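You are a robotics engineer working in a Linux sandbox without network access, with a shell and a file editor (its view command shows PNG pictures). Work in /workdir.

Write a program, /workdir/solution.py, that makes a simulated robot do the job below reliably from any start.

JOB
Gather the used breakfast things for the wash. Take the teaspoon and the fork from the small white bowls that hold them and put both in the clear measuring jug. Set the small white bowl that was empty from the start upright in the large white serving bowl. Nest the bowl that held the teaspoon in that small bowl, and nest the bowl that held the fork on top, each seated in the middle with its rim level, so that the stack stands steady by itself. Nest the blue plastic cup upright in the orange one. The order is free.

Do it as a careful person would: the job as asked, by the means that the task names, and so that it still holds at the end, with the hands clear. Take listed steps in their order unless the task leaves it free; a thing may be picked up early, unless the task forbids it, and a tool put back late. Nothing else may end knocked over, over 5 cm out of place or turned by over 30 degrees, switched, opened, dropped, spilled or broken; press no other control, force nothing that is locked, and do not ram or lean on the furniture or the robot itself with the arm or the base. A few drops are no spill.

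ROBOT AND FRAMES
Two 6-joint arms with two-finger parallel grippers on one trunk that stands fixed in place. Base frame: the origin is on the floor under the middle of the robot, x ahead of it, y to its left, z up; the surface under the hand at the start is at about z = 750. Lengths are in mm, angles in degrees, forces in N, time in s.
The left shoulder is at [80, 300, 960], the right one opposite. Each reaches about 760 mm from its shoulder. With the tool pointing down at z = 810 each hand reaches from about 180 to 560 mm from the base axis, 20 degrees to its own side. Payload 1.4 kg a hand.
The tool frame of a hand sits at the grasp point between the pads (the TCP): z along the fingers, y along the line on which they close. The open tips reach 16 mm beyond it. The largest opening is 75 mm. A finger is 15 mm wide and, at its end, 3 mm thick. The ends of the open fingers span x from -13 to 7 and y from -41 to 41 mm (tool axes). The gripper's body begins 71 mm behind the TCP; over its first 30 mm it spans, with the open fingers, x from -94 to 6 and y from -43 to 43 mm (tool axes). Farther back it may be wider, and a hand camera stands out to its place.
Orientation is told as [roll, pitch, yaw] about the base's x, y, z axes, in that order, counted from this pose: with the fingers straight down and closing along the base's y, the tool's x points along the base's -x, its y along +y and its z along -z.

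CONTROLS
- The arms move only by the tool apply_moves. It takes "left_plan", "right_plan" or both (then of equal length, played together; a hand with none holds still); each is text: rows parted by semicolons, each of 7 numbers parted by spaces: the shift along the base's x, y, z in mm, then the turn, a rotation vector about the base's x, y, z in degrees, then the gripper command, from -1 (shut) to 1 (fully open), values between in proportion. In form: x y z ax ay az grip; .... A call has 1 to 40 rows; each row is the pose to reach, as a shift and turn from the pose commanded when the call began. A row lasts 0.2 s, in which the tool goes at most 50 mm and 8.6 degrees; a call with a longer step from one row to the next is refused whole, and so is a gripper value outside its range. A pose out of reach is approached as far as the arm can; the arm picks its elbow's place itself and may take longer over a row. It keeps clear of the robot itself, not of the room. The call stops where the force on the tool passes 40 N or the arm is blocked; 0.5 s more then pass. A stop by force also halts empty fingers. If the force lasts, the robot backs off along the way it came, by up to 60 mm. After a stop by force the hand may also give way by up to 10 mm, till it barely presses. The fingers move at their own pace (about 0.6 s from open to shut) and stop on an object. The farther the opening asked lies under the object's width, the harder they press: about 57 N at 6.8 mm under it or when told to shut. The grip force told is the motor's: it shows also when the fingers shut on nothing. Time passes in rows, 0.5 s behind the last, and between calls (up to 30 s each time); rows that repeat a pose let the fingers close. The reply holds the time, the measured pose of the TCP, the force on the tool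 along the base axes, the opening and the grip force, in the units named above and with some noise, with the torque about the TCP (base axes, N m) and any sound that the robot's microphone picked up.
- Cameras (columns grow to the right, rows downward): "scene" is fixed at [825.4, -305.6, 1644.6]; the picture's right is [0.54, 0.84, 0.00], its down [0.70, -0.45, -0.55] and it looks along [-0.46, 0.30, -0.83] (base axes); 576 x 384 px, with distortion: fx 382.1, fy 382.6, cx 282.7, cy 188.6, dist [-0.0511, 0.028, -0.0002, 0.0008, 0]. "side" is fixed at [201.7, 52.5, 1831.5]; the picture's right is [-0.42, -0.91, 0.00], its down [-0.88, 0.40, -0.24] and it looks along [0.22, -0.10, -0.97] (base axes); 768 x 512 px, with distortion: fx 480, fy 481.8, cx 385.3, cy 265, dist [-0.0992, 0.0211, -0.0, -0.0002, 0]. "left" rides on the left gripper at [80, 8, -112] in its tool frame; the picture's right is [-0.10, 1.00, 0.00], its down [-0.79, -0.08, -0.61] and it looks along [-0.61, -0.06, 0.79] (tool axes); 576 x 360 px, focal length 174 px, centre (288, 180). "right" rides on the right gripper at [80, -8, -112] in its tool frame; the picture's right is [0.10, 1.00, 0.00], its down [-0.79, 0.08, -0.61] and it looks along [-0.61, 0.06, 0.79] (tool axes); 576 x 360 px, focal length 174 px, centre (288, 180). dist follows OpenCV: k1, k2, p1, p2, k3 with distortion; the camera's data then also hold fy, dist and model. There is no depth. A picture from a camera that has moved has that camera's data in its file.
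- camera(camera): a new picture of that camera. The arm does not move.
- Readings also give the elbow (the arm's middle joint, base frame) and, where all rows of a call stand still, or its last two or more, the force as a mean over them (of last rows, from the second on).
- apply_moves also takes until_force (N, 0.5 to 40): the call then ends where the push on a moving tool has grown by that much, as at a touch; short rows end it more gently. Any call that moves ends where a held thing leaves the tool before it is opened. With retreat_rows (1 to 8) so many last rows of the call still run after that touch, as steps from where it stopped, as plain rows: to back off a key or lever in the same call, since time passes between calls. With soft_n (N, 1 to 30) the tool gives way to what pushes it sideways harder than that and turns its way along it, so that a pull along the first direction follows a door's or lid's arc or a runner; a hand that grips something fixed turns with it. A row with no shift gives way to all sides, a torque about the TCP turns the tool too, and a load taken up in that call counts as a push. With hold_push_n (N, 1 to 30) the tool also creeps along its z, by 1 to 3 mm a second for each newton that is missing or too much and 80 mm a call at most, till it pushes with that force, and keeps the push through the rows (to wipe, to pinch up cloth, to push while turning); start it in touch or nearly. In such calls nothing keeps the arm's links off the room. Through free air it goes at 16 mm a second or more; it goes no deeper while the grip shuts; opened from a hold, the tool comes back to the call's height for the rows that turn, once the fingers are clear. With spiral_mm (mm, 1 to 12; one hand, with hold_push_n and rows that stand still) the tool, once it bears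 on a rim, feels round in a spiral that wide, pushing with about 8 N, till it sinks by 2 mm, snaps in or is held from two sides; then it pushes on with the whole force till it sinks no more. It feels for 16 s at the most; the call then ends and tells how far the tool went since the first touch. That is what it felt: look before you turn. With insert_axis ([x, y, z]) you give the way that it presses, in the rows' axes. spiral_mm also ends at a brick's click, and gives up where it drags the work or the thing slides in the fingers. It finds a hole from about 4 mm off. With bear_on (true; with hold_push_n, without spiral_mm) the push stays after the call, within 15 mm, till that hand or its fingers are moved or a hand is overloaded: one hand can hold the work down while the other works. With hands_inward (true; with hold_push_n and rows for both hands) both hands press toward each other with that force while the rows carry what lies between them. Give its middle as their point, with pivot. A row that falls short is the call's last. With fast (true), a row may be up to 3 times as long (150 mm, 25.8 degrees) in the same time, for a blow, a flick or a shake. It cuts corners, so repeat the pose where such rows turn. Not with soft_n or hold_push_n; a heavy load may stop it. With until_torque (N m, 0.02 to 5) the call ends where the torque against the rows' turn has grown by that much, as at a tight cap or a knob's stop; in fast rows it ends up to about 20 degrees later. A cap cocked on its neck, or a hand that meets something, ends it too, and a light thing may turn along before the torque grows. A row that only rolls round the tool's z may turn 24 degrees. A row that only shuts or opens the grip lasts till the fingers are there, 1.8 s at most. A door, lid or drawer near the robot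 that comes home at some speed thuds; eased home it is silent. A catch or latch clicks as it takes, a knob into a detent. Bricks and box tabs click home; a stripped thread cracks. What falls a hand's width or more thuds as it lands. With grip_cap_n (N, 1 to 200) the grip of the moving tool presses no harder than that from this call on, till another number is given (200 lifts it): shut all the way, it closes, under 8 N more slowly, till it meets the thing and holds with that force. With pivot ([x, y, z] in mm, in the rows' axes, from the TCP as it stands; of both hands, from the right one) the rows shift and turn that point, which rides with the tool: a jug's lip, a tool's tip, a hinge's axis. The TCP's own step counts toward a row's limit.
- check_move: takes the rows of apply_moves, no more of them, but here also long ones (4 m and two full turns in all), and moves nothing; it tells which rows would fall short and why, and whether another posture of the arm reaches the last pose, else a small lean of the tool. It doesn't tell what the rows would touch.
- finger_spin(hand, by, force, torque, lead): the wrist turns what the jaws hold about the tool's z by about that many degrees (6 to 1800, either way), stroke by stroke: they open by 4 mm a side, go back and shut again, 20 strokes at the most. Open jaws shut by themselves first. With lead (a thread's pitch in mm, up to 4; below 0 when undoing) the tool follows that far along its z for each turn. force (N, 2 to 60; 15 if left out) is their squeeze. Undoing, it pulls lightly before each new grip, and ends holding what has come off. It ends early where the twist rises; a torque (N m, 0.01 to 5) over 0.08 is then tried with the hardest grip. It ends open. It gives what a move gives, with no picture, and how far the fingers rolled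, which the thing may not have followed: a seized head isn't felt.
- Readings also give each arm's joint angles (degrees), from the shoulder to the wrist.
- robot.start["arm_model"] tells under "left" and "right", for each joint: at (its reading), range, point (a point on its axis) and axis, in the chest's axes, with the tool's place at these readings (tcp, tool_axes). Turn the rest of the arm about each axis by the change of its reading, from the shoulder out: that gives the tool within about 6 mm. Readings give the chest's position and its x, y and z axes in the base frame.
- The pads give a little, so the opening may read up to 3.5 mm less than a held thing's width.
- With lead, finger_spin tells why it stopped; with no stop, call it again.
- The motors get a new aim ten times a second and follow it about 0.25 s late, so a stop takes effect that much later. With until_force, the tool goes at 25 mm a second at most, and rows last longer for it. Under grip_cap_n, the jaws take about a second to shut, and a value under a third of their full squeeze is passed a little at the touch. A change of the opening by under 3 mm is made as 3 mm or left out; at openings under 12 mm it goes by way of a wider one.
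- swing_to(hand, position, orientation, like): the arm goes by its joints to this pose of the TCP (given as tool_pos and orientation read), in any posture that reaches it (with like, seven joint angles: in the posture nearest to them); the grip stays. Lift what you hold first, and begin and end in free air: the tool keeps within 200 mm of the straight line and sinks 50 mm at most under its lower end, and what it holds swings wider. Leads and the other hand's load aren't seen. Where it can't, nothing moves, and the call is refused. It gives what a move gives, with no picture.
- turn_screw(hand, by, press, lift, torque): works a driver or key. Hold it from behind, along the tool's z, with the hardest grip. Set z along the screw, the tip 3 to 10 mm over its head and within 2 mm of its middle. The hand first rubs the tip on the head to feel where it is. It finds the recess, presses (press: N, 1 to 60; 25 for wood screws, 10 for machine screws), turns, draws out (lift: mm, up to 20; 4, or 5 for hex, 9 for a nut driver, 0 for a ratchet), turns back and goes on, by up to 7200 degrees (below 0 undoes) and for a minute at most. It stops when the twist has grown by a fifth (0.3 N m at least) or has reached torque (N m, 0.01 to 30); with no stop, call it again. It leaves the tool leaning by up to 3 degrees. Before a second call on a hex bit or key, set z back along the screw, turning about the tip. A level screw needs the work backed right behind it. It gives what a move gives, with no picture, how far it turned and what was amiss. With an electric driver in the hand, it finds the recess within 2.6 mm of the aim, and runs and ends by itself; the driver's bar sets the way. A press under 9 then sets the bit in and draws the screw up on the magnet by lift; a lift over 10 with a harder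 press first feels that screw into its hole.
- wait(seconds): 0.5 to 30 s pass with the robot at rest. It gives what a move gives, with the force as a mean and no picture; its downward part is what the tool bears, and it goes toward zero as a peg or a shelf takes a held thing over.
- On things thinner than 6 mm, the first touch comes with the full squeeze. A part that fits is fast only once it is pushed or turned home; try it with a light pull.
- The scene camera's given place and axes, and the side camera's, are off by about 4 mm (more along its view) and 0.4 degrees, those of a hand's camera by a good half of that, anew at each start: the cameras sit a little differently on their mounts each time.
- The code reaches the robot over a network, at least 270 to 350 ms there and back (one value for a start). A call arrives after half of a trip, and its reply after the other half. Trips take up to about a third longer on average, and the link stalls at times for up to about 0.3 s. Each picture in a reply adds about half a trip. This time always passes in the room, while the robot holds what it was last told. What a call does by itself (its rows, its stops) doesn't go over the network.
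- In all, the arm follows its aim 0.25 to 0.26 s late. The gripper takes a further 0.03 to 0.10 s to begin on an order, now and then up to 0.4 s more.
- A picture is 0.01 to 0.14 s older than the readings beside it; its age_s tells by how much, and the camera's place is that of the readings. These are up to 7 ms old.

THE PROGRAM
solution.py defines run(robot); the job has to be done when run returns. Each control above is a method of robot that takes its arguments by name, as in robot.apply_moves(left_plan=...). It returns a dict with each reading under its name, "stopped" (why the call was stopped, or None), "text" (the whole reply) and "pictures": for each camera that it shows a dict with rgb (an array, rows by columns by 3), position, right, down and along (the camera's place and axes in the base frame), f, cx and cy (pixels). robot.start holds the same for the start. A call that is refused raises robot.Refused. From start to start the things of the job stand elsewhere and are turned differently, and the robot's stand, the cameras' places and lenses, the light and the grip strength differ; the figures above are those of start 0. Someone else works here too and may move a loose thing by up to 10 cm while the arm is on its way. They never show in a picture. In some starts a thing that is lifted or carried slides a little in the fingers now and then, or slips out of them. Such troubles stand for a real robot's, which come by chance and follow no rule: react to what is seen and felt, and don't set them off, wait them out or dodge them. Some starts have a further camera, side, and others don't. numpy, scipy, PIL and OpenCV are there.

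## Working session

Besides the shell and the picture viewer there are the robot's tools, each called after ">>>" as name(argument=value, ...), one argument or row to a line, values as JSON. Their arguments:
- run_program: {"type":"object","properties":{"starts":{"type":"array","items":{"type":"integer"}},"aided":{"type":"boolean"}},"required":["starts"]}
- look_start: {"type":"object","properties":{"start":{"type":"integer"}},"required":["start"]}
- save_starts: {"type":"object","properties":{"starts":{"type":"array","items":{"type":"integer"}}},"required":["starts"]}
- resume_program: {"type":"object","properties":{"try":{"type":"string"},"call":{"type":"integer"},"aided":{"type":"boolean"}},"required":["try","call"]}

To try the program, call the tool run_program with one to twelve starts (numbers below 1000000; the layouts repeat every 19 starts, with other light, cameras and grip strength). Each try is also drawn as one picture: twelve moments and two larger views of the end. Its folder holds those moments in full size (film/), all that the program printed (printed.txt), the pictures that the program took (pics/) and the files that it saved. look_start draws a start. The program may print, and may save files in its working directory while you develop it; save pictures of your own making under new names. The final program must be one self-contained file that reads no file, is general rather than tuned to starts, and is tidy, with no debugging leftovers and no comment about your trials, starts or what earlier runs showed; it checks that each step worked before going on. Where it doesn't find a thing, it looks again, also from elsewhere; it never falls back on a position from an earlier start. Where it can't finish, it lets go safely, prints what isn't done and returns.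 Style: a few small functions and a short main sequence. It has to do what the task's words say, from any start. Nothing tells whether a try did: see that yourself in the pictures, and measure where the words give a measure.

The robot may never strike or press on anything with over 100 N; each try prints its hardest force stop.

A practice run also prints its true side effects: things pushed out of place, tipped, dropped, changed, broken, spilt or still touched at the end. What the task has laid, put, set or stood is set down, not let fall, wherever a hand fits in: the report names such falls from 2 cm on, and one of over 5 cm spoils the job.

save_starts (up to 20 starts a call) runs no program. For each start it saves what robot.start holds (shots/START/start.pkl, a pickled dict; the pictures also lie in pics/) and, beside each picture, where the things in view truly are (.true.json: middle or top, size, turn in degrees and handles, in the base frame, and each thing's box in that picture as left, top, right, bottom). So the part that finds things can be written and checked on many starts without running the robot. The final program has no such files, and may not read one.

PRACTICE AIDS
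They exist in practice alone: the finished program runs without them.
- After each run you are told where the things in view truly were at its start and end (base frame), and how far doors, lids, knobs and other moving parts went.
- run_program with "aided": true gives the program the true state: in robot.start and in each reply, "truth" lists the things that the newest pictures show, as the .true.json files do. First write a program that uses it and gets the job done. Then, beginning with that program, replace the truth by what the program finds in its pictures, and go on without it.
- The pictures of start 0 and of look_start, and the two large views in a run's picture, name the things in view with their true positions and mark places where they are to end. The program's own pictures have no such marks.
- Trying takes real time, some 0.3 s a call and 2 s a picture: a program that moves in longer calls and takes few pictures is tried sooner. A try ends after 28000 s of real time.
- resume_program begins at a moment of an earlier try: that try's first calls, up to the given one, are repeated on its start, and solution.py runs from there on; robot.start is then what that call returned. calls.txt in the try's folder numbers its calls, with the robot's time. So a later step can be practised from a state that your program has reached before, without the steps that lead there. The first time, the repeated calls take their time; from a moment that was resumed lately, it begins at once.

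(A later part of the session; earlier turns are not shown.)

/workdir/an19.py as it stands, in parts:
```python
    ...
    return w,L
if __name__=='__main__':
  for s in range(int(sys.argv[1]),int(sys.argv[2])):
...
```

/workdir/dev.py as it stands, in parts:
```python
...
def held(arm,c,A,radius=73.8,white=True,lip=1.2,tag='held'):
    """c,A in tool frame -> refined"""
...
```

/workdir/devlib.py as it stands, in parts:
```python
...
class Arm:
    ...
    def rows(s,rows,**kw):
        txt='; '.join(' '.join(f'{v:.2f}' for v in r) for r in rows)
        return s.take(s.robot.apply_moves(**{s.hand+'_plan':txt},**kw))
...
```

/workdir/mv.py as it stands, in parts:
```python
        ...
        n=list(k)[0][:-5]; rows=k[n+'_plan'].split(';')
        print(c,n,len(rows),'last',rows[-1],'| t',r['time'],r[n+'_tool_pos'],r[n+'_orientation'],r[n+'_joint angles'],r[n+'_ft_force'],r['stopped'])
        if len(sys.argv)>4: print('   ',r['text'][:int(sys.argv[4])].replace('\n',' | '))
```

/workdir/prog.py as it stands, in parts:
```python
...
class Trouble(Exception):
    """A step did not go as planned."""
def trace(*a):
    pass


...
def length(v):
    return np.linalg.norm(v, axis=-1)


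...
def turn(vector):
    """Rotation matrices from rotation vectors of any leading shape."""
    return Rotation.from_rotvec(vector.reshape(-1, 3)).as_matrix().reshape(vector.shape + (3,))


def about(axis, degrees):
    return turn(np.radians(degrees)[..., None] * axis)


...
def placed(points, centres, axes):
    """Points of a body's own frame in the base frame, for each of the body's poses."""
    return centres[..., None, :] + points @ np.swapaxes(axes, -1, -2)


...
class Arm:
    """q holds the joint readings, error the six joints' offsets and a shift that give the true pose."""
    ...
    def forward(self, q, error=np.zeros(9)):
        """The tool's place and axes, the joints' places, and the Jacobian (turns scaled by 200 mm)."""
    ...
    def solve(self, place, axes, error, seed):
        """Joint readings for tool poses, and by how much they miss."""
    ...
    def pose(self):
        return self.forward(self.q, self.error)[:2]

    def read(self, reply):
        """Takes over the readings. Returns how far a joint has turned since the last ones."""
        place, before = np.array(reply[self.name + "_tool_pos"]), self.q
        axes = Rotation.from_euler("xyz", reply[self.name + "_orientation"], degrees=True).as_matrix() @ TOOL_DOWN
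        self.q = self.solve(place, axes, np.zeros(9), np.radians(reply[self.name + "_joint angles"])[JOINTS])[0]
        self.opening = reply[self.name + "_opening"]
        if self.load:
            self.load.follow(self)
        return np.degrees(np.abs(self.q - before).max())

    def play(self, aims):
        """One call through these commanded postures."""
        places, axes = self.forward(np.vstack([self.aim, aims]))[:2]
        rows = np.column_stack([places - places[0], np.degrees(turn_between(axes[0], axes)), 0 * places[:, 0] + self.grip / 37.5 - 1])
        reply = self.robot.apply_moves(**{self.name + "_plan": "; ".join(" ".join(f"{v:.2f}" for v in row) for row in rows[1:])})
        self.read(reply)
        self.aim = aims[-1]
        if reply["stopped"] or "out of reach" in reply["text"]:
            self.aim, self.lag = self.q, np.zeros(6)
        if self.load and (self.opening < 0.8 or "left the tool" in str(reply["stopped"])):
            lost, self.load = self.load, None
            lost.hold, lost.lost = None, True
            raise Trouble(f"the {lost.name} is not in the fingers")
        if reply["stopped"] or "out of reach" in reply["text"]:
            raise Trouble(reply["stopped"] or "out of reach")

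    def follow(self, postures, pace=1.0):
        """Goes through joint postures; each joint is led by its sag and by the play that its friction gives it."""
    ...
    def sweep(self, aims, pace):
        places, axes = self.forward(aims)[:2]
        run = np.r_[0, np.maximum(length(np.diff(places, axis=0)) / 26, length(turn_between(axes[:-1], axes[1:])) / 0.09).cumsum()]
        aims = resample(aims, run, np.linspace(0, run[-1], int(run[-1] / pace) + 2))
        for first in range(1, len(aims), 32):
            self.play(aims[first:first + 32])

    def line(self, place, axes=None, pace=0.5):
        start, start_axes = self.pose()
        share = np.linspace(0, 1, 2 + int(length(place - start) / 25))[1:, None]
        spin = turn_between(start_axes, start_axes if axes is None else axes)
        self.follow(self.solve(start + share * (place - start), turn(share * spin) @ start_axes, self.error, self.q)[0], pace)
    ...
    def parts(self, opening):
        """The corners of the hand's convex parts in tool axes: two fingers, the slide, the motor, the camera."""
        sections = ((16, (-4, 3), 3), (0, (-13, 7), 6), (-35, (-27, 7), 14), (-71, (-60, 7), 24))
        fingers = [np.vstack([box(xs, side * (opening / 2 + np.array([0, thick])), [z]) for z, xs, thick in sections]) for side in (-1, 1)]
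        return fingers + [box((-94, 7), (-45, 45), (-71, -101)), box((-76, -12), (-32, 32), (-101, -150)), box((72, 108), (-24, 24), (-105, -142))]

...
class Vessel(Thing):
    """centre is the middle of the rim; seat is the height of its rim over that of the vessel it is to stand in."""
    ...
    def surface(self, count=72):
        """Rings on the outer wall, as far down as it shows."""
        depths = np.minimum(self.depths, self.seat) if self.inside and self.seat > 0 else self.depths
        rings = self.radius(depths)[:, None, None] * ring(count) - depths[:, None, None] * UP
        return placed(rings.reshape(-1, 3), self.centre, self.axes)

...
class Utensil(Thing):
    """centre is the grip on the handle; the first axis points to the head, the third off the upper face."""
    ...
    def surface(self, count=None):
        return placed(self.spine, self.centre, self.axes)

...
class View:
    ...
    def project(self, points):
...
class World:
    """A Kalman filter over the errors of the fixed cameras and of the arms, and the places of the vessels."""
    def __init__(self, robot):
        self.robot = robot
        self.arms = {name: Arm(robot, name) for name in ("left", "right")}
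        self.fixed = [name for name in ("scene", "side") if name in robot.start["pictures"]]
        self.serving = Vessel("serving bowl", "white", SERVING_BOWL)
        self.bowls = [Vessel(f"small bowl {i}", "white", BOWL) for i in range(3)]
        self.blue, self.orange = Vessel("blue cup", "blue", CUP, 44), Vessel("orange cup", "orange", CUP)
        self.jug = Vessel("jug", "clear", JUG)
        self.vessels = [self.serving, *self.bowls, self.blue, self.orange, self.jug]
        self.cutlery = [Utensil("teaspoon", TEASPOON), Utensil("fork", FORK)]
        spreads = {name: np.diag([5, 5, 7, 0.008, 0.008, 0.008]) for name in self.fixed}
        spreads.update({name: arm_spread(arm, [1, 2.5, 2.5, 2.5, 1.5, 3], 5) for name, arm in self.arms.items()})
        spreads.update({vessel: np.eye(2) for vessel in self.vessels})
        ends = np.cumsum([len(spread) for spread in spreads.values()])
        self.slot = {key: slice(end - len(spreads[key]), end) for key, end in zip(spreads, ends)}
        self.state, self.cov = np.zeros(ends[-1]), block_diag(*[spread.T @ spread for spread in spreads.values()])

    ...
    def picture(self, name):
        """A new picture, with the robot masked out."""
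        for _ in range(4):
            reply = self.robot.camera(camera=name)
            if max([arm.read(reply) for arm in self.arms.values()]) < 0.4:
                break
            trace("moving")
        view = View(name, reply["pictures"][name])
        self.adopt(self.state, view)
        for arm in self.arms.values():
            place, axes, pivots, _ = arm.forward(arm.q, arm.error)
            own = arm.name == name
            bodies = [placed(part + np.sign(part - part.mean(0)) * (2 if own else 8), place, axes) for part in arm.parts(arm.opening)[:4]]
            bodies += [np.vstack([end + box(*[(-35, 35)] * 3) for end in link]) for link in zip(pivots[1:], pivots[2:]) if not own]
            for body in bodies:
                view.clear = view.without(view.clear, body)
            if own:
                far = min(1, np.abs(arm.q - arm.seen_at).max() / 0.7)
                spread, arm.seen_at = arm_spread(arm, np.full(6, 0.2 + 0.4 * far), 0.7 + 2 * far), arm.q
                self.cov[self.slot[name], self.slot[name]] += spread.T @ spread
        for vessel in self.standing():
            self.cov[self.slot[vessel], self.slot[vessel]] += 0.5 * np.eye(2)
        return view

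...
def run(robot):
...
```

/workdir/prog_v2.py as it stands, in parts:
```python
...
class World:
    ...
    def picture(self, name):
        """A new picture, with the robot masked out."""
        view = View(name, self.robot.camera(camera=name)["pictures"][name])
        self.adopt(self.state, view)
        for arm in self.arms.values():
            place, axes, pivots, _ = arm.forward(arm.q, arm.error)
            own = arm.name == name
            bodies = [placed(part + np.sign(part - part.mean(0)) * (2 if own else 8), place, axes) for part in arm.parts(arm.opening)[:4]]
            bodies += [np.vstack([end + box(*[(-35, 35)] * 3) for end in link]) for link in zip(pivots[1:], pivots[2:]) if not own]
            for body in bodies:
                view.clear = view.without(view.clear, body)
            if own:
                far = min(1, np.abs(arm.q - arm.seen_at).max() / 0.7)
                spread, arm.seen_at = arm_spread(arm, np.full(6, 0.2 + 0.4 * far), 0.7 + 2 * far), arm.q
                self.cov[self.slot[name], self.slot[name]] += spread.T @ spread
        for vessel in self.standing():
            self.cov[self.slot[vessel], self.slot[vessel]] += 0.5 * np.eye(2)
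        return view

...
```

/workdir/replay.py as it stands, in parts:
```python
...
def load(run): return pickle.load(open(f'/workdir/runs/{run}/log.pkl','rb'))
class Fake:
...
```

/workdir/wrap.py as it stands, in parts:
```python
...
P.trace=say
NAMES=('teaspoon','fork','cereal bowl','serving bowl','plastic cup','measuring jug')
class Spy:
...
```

```bash
cd /workdir; cat > an24.py <<'E'
import numpy as np,prog as P,replay as R,sys
np.set_printoptions(precision=1,suppress=True,linewidth=200)
L=R.load(sys.argv[1]); w=P.World(R.Fake(L)); out=[]
print([k for k in L['items'][1]['pic']])
mount={}
for n,a in w.arms.items():
    p,ax=a.forward(a.q)[:2]; mount[n]=ax.T@(np.array(L['start']['pictures'][n]['position'])-p); print(mount[n])
for it in L['items']:
    n=it['cam']
    if n in w.arms:
        a=w.arms[n]; q=it['before']['arms'][n][0]; p,ax=a.forward(q)[:2]
        d=np.array(it['pic']['position'])-p-ax@mount[n]
        out.append(P.length(d))
        if P.length(d)>1.0: print(it['call'],n[0],d,'elbow %.0f'%np.degrees(q[2]),it['before']['arms'][n][3],end=' | ')
print(); print(np.percentile(out,[25,50,75,90]))
E
python3 an24.py 017_start1
```

```text
['position', 'right', 'down', 'along', 'f', 'cx', 'cy', 'fy', 'dist', 'model', 'age_s', 'rgb']
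[  79.2    7.9 -111.9]
[  78.9   -7.  -112.8]
6 r [ 0.8 -0.6 -0.2] elbow 103 None | 10 l [0.  0.8 0.6] elbow 63 None | 25 r [1.8 0.7 0.9] elbow 47 None | 27 r [ 0.9 -2.4 -4.5] elbow 16 None | 32 r [ 0.9 -0.3 -0.4] elbow 101 None | 34 r [2.  0.2 0.4] elbow 45 None | 38 l [-0.   0.4  1. ] elbow 102 None | 41 r [1.8 0.1 0.7] elbow 42 None | 43 r [2.1 0.1 0.4] elbow 46 None | 45 r [2.3 0.4 0.6] elbow 42 None | 47 r [1.7 0.1 0.5] elbow 42 None | 50 r [ 1.8 -0.   0.3] elbow 36 teaspoon | 54 l [-0.2  0.4  1.4] elbow 102 None | 55 r [1.3 0.2 0.6] elbow 42 teaspoon | 57 r [ 1.1  0.4 -0.5] elbow 51 teaspoon | 59 r [ 1.4  0.3 -0.2] elbow 67 teaspoon | 61 r [ 1.6 -0.  -0.5] elbow 75 teaspoon | 63 r [ 1.4  0.1 -0.1] elbow 77 teaspoon | 69 l [-0.4  0.1  1.4] elbow 102 None | 72 r [1.8 0.1 0.3] elbow 67 None | 74 r [ 2.1  0.1 -0.4] elbow 68 None | 76 r [ 1.7 -0.1  0.5] elbow 68 None | 78 r [ 1.6 -0.   0.3] elbow 69 None | 81 r [ 1.9  0.1 -0.2] elbow 65 fork | 85 l [-0.5  0.1  1.6] elbow 102 None | 86 r [ 3.   0.5 16.4] elbow 4 fork | 91 l [-0.5  0.1  1.6] elbow 102 None | 95 l [-0.5  0.1  1.6] elbow 102 None | 96 r [1.1 0.2 1.4] elbow 3 fork | 101 l [-0.5  0.1  1.6] elbow 102 None | 102 r [ 0.8 -0.4 -2.2] elbow 3 fork | 105 l [-0.5  0.1  1.6] elbow 102 None | 106 r [ 1.2  0.4 -0.3] elbow 3 fork | 111 l [-0.5  0.1  1.6] elbow 102 None | 112 r [ 3.9 -0.4 -1.7] elbow 50 fork | 115 l [-0.5  0.1  1.7] elbow 102 None | 116 r [ 1.3  0.2 -0.3] elbow 87 fork | 118 r [ 1.5  0.4 -0.1] elbow 90 fork | 120 r [ 1.2  0.3 -0.9] elbow 104 fork | 122 r [ 1.7  0.2 -0.4] elbow 113 fork | 124 r [1.8 0.6 0.2] elbow 114 fork | 130 l [-0.6  0.1  1.7] elbow 102 None | 131 r [ 1.3 -0.3 -0.2] elbow 102 None | 146 r [ 1.4 -0.6  0.3] elbow 102 None | 147 l [ 0.9 -0.5  1.6] elbow 21 small bowl 0 | 149 l [ 0.1 -0.2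 -2.3] elbow 25 small bowl 0 | 163 r [ 1.6 -0.7  0.6] elbow 102 None | 169 l [ 0.3  1.  -0.2] elbow 118 None | 178 r [ 1.7 -0.8  0.8] elbow 102 None | 195 r [ 1.8 -0.8  0.8] elbow 102 None | 210 r [ 1.8 -0.9  0.8] elbow 102 None | 227 r [ 1.9 -0.9  0.8] elbow 102 None | 229 r [-1.7  0.1 -2.5] elbow 40 None | 231 r [ 1.  -0.2 -0.5] elbow 38 None | 243 r [ -2.8  -1.7 -20.1] elbow 20 blue cup | 245 r [1.9 0.  2. ] elbow 53 blue cup | 247 r [-2.1 -0.4 -3.3] elbow 32 blue cup | 249 r [2.4 0.2 1. ] elbow 49 blue cup | 251 r [ 0.8 -1.1 -0.2] elbow 43 blue cup | 
[0.5 1.1 1.8 2.3]
```

```bash
cd /workdir; python3 - <<'E'
s=open('prog.py').read()
s=s.replace('''        for _ in range(4):
            reply = self.robot.camera(camera=name)
            if max([arm.read(reply) for arm in self.arms.values()]) < 0.4:
                break
            trace("moving")
        view = View(name, reply["pictures"][name])
''','''        view = View(name, self.robot.camera(camera=name)["pictures"][name])
''')
s=s.replace('''        self.read(reply)
        self.aim = aims[-1]
''','''        moved, self.aim = self.read(reply), aims[-1]
''')
s=s.replace('''            raise Trouble(reply["stopped"] or "out of reach")
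''','''            raise Trouble(reply["stopped"] or "out of reach")
        return moved
''')
s=s.replace('''            self.play(aims[first:first + 32])
''','''            self.play(aims[first:first + 32])
        for _ in range(6):
            if self.play(aims[-1:]) < 0.5:
                break
            trace("moving", np.degrees(self.q[2]))
''')
open('prog.py','w').write(s)
E
cat > mock.py <<'E'
# crude offline stand-in for the robot: kinematics, painted vessels, no physics. Only to exercise code paths.
import numpy as np,cv2,pickle,importlib.util,json,sys,os
from scipy.spatial.transform import Rotation as Ro
spec=importlib.util.spec_from_file_location('Q','/workdir/prog_v2.py'); Q=importlib.util.module_from_spec(spec); spec.loader.exec_module(Q)
class Refused(Exception): pass
class Mock:
    Refused=Refused
    def __init__(s,start,events=None):
        s.start=pickle.load(open(f'/workdir/shots/{start}/start.pkl','rb')); s.events=events or (lambda m,kind,arm:None); s.calls=0
        s.arms={n:Q.Arm(s,n) for n in('left','right')}; s.pose={n:list(a.forward(a.q)[:2]) for n,a in s.arms.items()}
        s.open={n:75. for n in s.arms}; s.held={n:None for n in s.arms}; s.mount={}
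        for n in s.arms:
            v=Q.View(n,s.start['pictures'][n]); p,ax=s.pose[n]; s.mount[n]=(ax.T@(v.place-p),ax.T@v.axes)
        import glob
        T={}
        for f in glob.glob(f'/workdir/shots/{start}/pics/*.true.json'):
            d=json.load(open(f)); 
            for t in (d if isinstance(d,list) else d.get('things',[])):
                if 'centre' in t: T[(t['name'],tuple(t['centre']))]=t
        s.things=[]; tops=[k[1] for k in T if k[0]=='plastic beaker']; cups=[k[1] for k in T if k[0]=='plastic cup']
        for (n,c),t in T.items():
            c=np.array(c,float); th=None
            if n=='cereal bowl' and c[2]>770: th=Q.Vessel('bowl','white',Q.BOWL)
            if n=='serving bowl': th=Q.Vessel('serving','white',Q.SERVING_BOWL)
            if n=='measuring jug': th=Q.Vessel('jug','clear',Q.JUG)
            if n=='plastic cup': th=Q.Vessel('cup','blue' if c[1]==min(x[1] for x in cups) else 'orange',Q.CUP)
            if th: th.centre=np.r_[c[:2],750+th.height]; s.things.append(th)
            if n in('teaspoon','fork'):
                th=Q.Utensil(n,Q.FORK if n=='fork' else Q.TEASPOON); th.axes=Q.about(Q.UP,-90.); th.centre=np.r_[c[0],c[1]+45,823 if n=='fork' else 809]; s.things.append(th)
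        for n in s.start['pictures']: s.start['pictures'][n]=s.camera(n)['pictures'][n]
    def reply(s,stopped=None):
        r=dict(stopped=stopped,text='',pictures={},time=s.calls)
        for n,a in s.arms.items():
            p,ax=s.pose[n]; a.q=a.solve(p,ax,np.zeros(9),a.q)[0]
            r[n+'_tool_pos']=list(p); r[n+'_orientation']=list(Ro.from_matrix(ax@Q.TOOL_DOWN).as_euler('xyz',degrees=True))
            r[n+'_joint angles']=list(np.insert(np.degrees(a.q),2,0)); r[n+'_opening']=s.open[n]; r[n+'_ft_force']=[0,0,0]
        return r
    def rest(s,th):
        if isinstance(th,Q.Vessel):
            under=[v for v in s.things if v is not th and isinstance(v,Q.Vessel) and Q.length((v.centre-th.centre)[:2])<(60 if v.name=='serving' else 15)]
            top=max(under,key=lambda v:v.centre[2]+40*(v.name!='serving'),default=None)
            th.centre=np.r_[th.centre[:2],750+th.height if top is None else top.centre[2]+(-24 if top.name=='serving' else 44 if th.name=='cup' else 25)]; th.axes=np.eye(3)
        elif not any(v.name=='jug' and Q.length((v.centre-th.centre)[:2])<60 for v in s.things):
            th.axes=Q.about(Q.UP,np.degrees(np.arctan2(th.axes[1,0],th.axes[0,0]))); th.centre=np.r_[th.centre[:2],756]
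    def wait(s,seconds): return s.reply()
    def apply_moves(s,**k):
        s.calls+=1; n=[x for x in k if x.endswith('_plan')][0][:-5]; rows=np.array([r.split() for r in k[n+'_plan'].split(';')],float)
        d=np.diff(np.vstack([0*rows[0],rows]),axis=0)
        if len(rows)>40 or Q.length(d[:,:3]).max()>50 or Q.length(d[:,3:6]).max()>8.6 or abs(rows[:,6]).max()>1: raise Refused('bad rows')
        p,ax=s.pose[n]; p=p+rows[-1,:3]; ax=Q.turn(np.radians(rows[-1,3:6]))@ax; s.pose[n]=[p,ax]; want=(rows[-1,6]+1)*37.5; th=s.held[n]
        if th: th.axes=ax@th.hold[1].T; th.centre=p-th.axes@th.hold[0]
        if want<1 and s.open[n]>10:
            near=lambda t:Q.length((t.surface()[:72] if isinstance(t,Q.Vessel) else t.surface())-p-8*ax[:,2]).min()
            th=min(s.things,key=near); s.open[n]=0
            if near(th)<22: s.held[n]=th; th.hold=(th.axes.T@(p-th.centre),th.axes.T@ax); s.open[n]=4. if isinstance(th,Q.Vessel) else 8.
        elif want>=1:
            if th: s.held[n]=None; s.rest(th)
            s.open[n]=want
        return s.reply(s.events(s,'move',n))
    def camera(s,camera):
        s.calls+=1; pic=dict(s.start['pictures'][camera])
        if camera in s.arms:
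            p,ax=s.pose[camera]; pic['position']=p+ax@s.mount[camera][0]; pic['right'],pic['down'],pic['along']=(ax@s.mount[camera][1]).T
        v=Q.View(camera,pic); im=np.zeros(v.rgb.shape,np.uint8); im[:]=(130,75,45)
        def fill(pts,col,im=im):
            if ((pts-v.place)@v.axes[:,2]).min()>5: cv2.fillConvexPoly(im,cv2.convexHull(np.int32(np.clip(v.project(pts),-3000,3000)*16)),col,cv2.LINE_AA,4)
        COL=dict(white=((190,190,185),(235,235,230)),blue=((25,45,90),(10,20,50)),orange=((220,90,20),(150,55,10)),clear=((145,100,75),(150,110,85)))
        ves=[t for t in s.things if isinstance(t,Q.Vessel)]
        def key(t):
            base=min((o for o in ves if Q.length((o.centre-t.centre)[:2])<30),key=lambda o:o.centre[2]-o.height); return (-round(Q.length(base.centre-v.place)),t.centre[2]-t.height)
        done=[]
        for t in sorted(ves,key=key):
            lay=im.copy(); fill(t.surface(),COL[t.colour][0],lay); fill(t.surface()[:72],COL[t.colour][1],lay); m=np.ones(im.shape[:2],np.uint8)
            for o in done:
                if Q.length((o.centre-t.centre)[:2])<30 and t.centre[2]-t.height<o.centre[2]:
                    a=np.zeros_like(m); b=np.zeros_like(m); fill(o.surface(),1,a); fill(o.surface()[:72],1,b); m[(a>0)&(b==0)]=0
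            im[m>0]=lay[m>0]; done.append(t)
        for t in s.things:
            if isinstance(t,Q.Utensil):
                for i in range(29): fill(Q.placed(np.vstack([t.spine[i:i+2]+np.outer(sd*t.widths[i:i+2],Q.Y) for sd in(-1,1)]),t.centre,t.axes),(70,75,70))
        for n,a in s.arms.items():
            for part in a.parts(s.open[n])[:4]: fill(Q.placed(part,*s.pose[n]),(25,25,25))
        pic['rgb']=im
        return dict(pictures={camera:pic},text='',stopped=None)
if __name__=='__main__':
    st=int(sys.argv[1]); d=f'/tmp/mock_start{st}'; os.makedirs(d,exist_ok=True); os.chdir(d); sys.path.insert(0,'/workdir')
    ev=None
    if len(sys.argv)>2:
        import mockev; ev=getattr(mockev,sys.argv[2])
    m=Mock(st,ev); import wrap; wrap.run(m)
    for t in m.things: print(t.name,np.round(t.centre),end='; ')
    print()
E
ls shots/2/pics | head -4; python3 -c "
import json;d=json.load(open('/workdir/shots/2/pics/000_scene.true.json'));print(type(d),str(d)[:400])"; time python3 mock.py 2; tail -3 /tmp/mock_start2/dbg.txt; grep -c . /tmp/mock_start2/dbg.txt; grep TROUBLE /tmp/mock_start2/dbg.txt
```

```text
000_left.json
000_left.png
000_left.true.json
000_right.json
<class 'dict'> {'time_s': 0.0, 'things': [{'name': 'teaspoon', 'centre': [380.0, 29.0, 814.0], 'size': [140.0, 29.0, 14.0], 'yaw': -90.0, 'tilt': 0, 'foot_top_z': [807.0, 822.0], 'handles': [[380.0, 48.0, 814.0]], 'box': [257, 171, 305, 192]}, {'name': 'measuring jug', 'centre': [578.0, -59.0, 822.0], 'size': [173.0, 120.0, 145.0], 'yaw': 95.0, 'tilt': 0, 'foot_top_z': [750.0, 895.0], 'handles': [[571.0, 21.0, 8
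calls 327 troubles 0 BAD 2 stops 0
teaspoon [611. -58. 850.]; jug [578. -59. 895.]; fork [590. -59. 890.]; bowl [589. 246. 825.]; serving [600. 250. 849.]; bowl [594. 260. 850.]; bowl [578. 252. 850.]; cup [ 641. -201.  894.]; cup [ 645. -205.  850.]; 
327 settle orange cup 0.38036403 [ 648.  -203.2  850. ] [ 648.  -203.2  850. ]
327 settle jug 0.78658175 [581.  -58.8 895. ] [581.  -58.8 895. ]
327 cpu 55.6 MB 508
311
real	0m53.732s
user	0m55.961s
sys	0m0.737s
```

>>> run_program(
  starts=[0,1,2,4],
  aided=true,
)

```text
start 0: the program ran to its end; ended at 467 s after 353 calls; force stops 0; side effects: none; picture: runs/019_start0/film.png
truly, at the start (base frame, mm): teaspoon middle [330.0, 29.0, 814.0], turned -90.0 degrees; measuring jug middle [510.0, -45.0, 822.0], turned -90.0 degrees; fork middle [350.0, -180.0, 828.0], turned -90.0 degrees; cereal bowl middle [330.0, 240.0, 784.0], turned -90.0 degrees; serving bowl middle [550.0, 250.0, 800.0], turned -90.0 degrees; cereal bowl middle [330.0, 30.0, 784.0], turned -90.0 degrees; cereal bowl top [330.0, 240.0, 758.0], turned -90.0 degrees; cereal bowl middle [350.0, -180.0, 784.0], turned -90.0 degrees; bowl top [330.0, 30.0, 758.0], turned -90.0 degrees; plastic cup middle [485.0, -213.0, 800.0], turned -89.0 degrees; plastic beaker top [586.0, -235.0, 754.0], turned 167.0 degrees; plastic cup middle [586.0, -235.0, 800.0], turned 167.0 degrees; tumbler middle [560.0, -475.0, 796.0], turned -90.0 degrees; tumbler middle [572.0, -568.0, 796.0], turned -90.0 degrees; microfibre cloth middle [665.0, 64.0, 768.0], its own corners [[556.0, 96.0, 755.0], [665.0, 60.0, 753.0], [713.0, 23.0, 753.0], [667.0, 60.0, 791.0]], 31% lying open; hanging loop middle [704.0, -4.0, 753.0]
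truly, at the end (base frame, mm): teaspoon middle [513.0, -29.0, 807.0], turned -159.0 degrees; measuring jug middle [510.0, -45.0, 822.0], turned -90.0 degrees; fork middle [522.0, -16.0, 858.0], turned -139.0 degrees; cereal bowl middle [544.0, 257.0, 792.0], turned -40.0 degrees; serving bowl middle [550.0, 250.0, 800.0], turned -90.0 degrees; cereal bowl middle [543.0, 260.0, 817.0], turned -63.0 degrees; cereal bowl middle [544.0, 261.0, 841.0], turned -93.0 degrees; bowl top [543.0, 260.0, 791.0], turned -63.0 degrees; plastic cup middle [591.0, -234.0, 844.0], turned -65.0 degrees; plastic beaker top [591.0, -234.0, 754.0], turned 166.0 degrees; tumbler middle [560.0, -475.0, 796.0], turned -90.0 degrees; plastic cup middle [591.0, -234.0, 800.0], turned 166.0 degrees
calls 353 troubles 1 BAD 0 stops 0

start 1: the program ran to its end; ended at 413 s after 307 calls; force stops 2, the hardest at 40 N; side effects: plastic beaker is still touched; picture: runs/019_start1/film.png
truly, at the start (base frame, mm): teaspoon middle [480.0, 29.0, 814.0], turned -90.0 degrees; measuring jug middle [681.0, -96.0, 822.0], turned -8.0 degrees; fork middle [500.0, -180.0, 828.0], turned -90.0 degrees; cereal bowl middle [480.0, 240.0, 784.0], turned -90.0 degrees; serving bowl middle [700.0, 250.0, 800.0], turned -90.0 degrees; cereal bowl middle [480.0, 30.0, 784.0], turned -90.0 degrees; cereal bowl top [480.0, 240.0, 758.0], turned -90.0 degrees; cereal bowl middle [500.0, -180.0, 784.0], turned -90.0 degrees; bowl top [480.0, 30.0, 758.0], turned -90.0 degrees; plastic cup middle [737.0, -335.0, 800.0], turned 75.0 degrees; plastic beaker top [709.0, -233.0, 754.0], turned 94.0 degrees; plastic cup middle [709.0, -233.0, 800.0], turned 94.0 degrees; tumbler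 middle [710.0, -475.0, 796.0], turned -90.0 degrees; tumbler middle [722.0, -568.0, 796.0], turned -90.0 degrees
truly, at the end (base frame, mm): teaspoon middle [640.0, -105.0, 805.0], turned 50.0 degrees; measuring jug middle [661.0, -106.0, 822.0], turned -1.0 degrees; fork middle [691.0, -86.0, 885.0], turned -175.0 degrees; cereal bowl middle [704.0, 251.0, 792.0], turned 0.0 degrees; serving bowl middle [700.0, 250.0, 800.0], turned -90.0 degrees; cereal bowl middle [706.0, 253.0, 817.0], turned -54.0 degrees; cereal bowl top [704.0, 251.0, 766.0], turned 0.0 degrees; cereal bowl middle [709.0, 253.0, 841.0], turned -42.0 degrees; bowl top [706.0, 253.0, 791.0], turned -54.0 degrees; plastic cup middle [688.0, -333.0, 847.0], turned 74.0 degrees; plastic beaker top [709.0, -233.0, 754.0], turned 94.0 degrees; tumbler middle [710.0, -475.0, 796.0], turned -90.0 degrees; plastic cup middle [709.0, -233.0, 800.0], turned 94.0 degrees; tumbler middle [722.0, -568.0, 796.0], turned -90.0 degrees; large soup plate middle [984.0, -176.0, 777.0], turned 40.0 degrees; large soup plate middle [984.0, -176.0, 769.0], turned -80.0 degrees
EXCEPTION   return follow(a,*x,**k)
  File "/workdir/prog.py", line 170, in play
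    raise Trouble(reply["stopped"] or "out of reach")
prog.Trouble: stopped in row 4 (right hand): the force on the tool passed its limit at 40 N (the readings are from after the stop); the commanded pose is now the measured one

calls 307 troubles 1 BAD 5 stops 2

start 2: the program ran to its end; ended at 460 s after 334 calls; force stops 0; side effects: none; picture: runs/019_start2/film.png
truly, at the start (base frame, mm): teaspoon middle [380.0, 29.0, 814.0], turned -90.0 degrees; measuring jug middle [578.0, -59.0, 822.0], turned 95.0 degrees; fork middle [400.0, -180.0, 828.0], turned -90.0 degrees; cereal bowl middle [380.0, 240.0, 784.0], turned -90.0 degrees; serving bowl middle [600.0, 250.0, 800.0], turned -90.0 degrees; cereal bowl middle [380.0, 30.0, 784.0], turned -90.0 degrees; cereal bowl top [380.0, 240.0, 758.0], turned -90.0 degrees; cereal bowl middle [400.0, -180.0, 784.0], turned -90.0 degrees; bowl top [380.0, 30.0, 758.0], turned -90.0 degrees; plastic cup middle [591.0, -304.0, 800.0], turned 90.0 degrees; plastic beaker top [645.0, -205.0, 754.0], turned -168.0 degrees; plastic cup middle [645.0, -205.0, 800.0], turned -168.0 degrees; tumbler middle [610.0, -475.0, 796.0], turned -90.0 degrees; tumbler middle [622.0, -568.0, 796.0], turned -90.0 degrees; microfibre cloth middle [715.0, 64.0, 768.0], its own corners [[606.0, 96.0, 755.0], [715.0, 60.0, 753.0], [763.0, 23.0, 753.0], [717.0, 60.0, 791.0]], 31% lying open
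truly, at the end (base frame, mm): teaspoon middle [580.0, -65.0, 806.0], turned -164.0 degrees; measuring jug middle [578.0, -60.0, 822.0], turned 95.0 degrees; fork middle [594.0, -71.0, 836.0], turned -132.0 degrees; cereal bowl middle [607.0, 250.0, 792.0], turned -23.0 degrees; serving bowl middle [600.0, 250.0, 800.0], turned -90.0 degrees; cereal bowl middle [607.0, 251.0, 817.0], turned -10.0 degrees; cereal bowl top [607.0, 250.0, 766.0], turned -23.0 degrees; cereal bowl middle [609.0, 252.0, 841.0], turned -44.0 degrees; bowl top [607.0, 251.0, 791.0], turned -10.0 degrees; plastic cup middle [649.0, -205.0, 844.0], turned 89.0 degrees; plastic beaker top [649.0, -205.0, 754.0], turned -165.0 degrees
calls 334 troubles 1 BAD 2 stops 0

start 4: the program ran to its end; ended at 443 s after 321 calls; force stops 0; side effects: none; picture: runs/019_start4/film.png
truly, at the start (base frame, mm): teaspoon middle [380.0, 29.0, 814.0], turned -90.0 degrees; measuring jug middle [560.0, -45.0, 822.0], turned -90.0 degrees; fork middle [400.0, -180.0, 828.0], turned -90.0 degrees; cereal bowl middle [380.0, 240.0, 784.0], turned -90.0 degrees; serving bowl middle [600.0, 250.0, 800.0], turned -90.0 degrees; cereal bowl middle [380.0, 30.0, 784.0], turned -90.0 degrees; cereal bowl top [380.0, 240.0, 758.0], turned -90.0 degrees; cereal bowl middle [400.0, -180.0, 784.0], turned -90.0 degrees; bowl top [380.0, 30.0, 758.0], turned -90.0 degrees; plastic cup middle [567.0, -257.0, 800.0], turned 34.0 degrees; plastic beaker top [670.0, -180.0, 754.0], turned -90.0 degrees; tumbler middle [610.0, -475.0, 796.0], turned -90.0 degrees; plastic cup middle [670.0, -180.0, 800.0], turned -90.0 degrees; tumbler middle [622.0, -568.0, 796.0], turned -90.0 degrees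; microfibre cloth middle [715.0, 64.0, 768.0], its own corners [[606.0, 96.0, 755.0], [715.0, 60.0, 753.0], [763.0, 23.0, 753.0], [717.0, 60.0, 791.0]], 31% lying open
truly, at the end (base frame, mm): teaspoon middle [563.0, -27.0, 807.0], turned -164.0 degrees; measuring jug middle [560.0, -45.0, 822.0], turned -90.0 degrees; fork middle [581.0, -27.0, 839.0], turned -127.0 degrees; cereal bowl middle [599.0, 249.0, 792.0], turned -30.0 degrees; serving bowl middle [600.0, 250.0, 800.0], turned -90.0 degrees; cereal bowl middle [598.0, 249.0, 817.0], turned -38.0 degrees; cereal bowl top [599.0, 249.0, 766.0], turned -30.0 degrees; cereal bowl middle [601.0, 246.0, 843.0], turned -93.0 degrees; bowl top [598.0, 249.0, 791.0], turned -38.0 degrees; plastic cup middle [673.0, -177.0, 844.0], turned 53.0 degrees; plastic beaker top [674.0, -177.0, 754.0], turned -97.0 degrees; tumbler middle [610.0, -475.0, 796.0], turned -90.0 degrees
calls 321 troubles 0 BAD 2 stops 0
```

```bash
cd /workdir; cat > lg.sh <<'E'
# lg.sh RUN from to [width]
awk -v a=$2 -v b=$3 '($1+0>=a && $1+0<=b) || $1!~/^[0-9]/' runs/$1/dbg.txt | grep -v "settle\|look sc\|look si\| check \|travel" | sed 's/  */ /g; s/\[ /[/g; s/ \]/]/g' | cut -c1-${4:-150}
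E
chmod +x lg.sh; for s in 0 1 2 4; do echo == $s; grep "STEP\|TROUBLE\|BAD\|STOP\|cpu\|TEXT" runs/019_start$s/dbg.txt | cut -c1-140 | tr '\n' '|'; echo; grep -c moving runs/019_start$s/dbg.txt; done
```

```text
== 0
30 STEP teaspoon|40 TEXT left hand out of reach, approached as far as the arm can: row 1 (row 1: joint 6 at its end (1 is at the shoulder); short by 7.0 mm a|40 TROUBLE out of reach|93 STEP fork|144 STEP small bowl 0|194 STEP small bowl 2|244 STEP small bowl 1|294 STEP blue cup|353 cpu 56.3 MB 368|
3
== 1
28 STEP teaspoon|53    look ri BAD [480.7  68.8 856.2] d [0. 0. 0.] o 1.70 sma1 0.10/0.75 jug 0.16/0.30 ser 0.63/0.64|79 STEP fork|122    look ri BAD [689.5 -85.1 928.6] d [0. 0. 0.] o 9.1 jug 0.08/0.38 ora 0.02/0.17 ser 0.61/0.55|129 STEP small bowl 0|152    look le BAD [506.3 319.  849.4] d [0. 0. 0.] o 4.4 ser 0.30/0.32 sma1 0.95/0.60 jug 0.19/0.77 sma2 0.86/0.66 ora 0.00/1.00 blu 0.25/0|179 STEP small bowl 1|201    look le BAD [407.9  39.8 842.5] d [0. 0. 0.] o 3.9 jug 0.24/0.68 sma2 1.00/0.36 ora 0.00/0.87 blu 0.76/0.66|228 STEP small bowl 2|278 STEP blue cup|305    look ri BAD [ 723.7 -357.8  896.7] d [0. 0. 0.] o 4.4 ora 0.51/0.28|306 STOP stopped in row 5 (right hand): the force on the tool passed its limit at 40 N (the readings are from after the stop); the commanded|306 TROUBLE stopped in row 5 (right hand): the force on the tool passed its limit at 40 N (the readings are from after the stop); the comman|307 STOP stopped in row 4 (right hand): the force on the tool passed its limit at 40 N (the readings are from after the stop); the commanded|307 cpu 40.3 MB 315|
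8
== 2
28 STEP teaspoon|76 STEP fork|123 STEP small bowl 2|171 STEP small bowl 0|219 STEP small bowl 1|227    look le BAD [384.  -89.2 888.2] d [0. 0. 0.] o 36.3 sma1 0.07/0.94 jug 0.34/0.20 ora 0.00/0.23 blu 0.69/1.00 sma0 0.43/0.95 sma2 0.46|227 TROUBLE the small bowl 1 is not where it was|281 STEP blue cup|318    look ri BAD [ 636.4 -235.   907.9] d [0. 0. 0.] o 3.6 ora 0.37/0.62 jug 0.06/0.22|334 cpu 47.0 MB 329|
3
== 4
28 STEP teaspoon|75 STEP fork|112    look ri BAD [567.6 -16.  919.1] d [0. 0. 0.] o 9.2 jug 0.13/0.57 ora 0.08/0.30 ser 0.56/1.00|122 STEP small bowl 1|170 STEP small bowl 2|218 STEP small bowl 0|266 STEP blue cup|287    look ri BAD [ 558.  -214.8  893.6] d [0. 0. 0.] o 4.1 jug 0.26/1.00 ora 0.44/0.52 sma0 0.56/0.55 sma2 0.13/0.29 sma1 0.12/0.38 ser 0.|321 cpu 45.4 MB 356|
2
```

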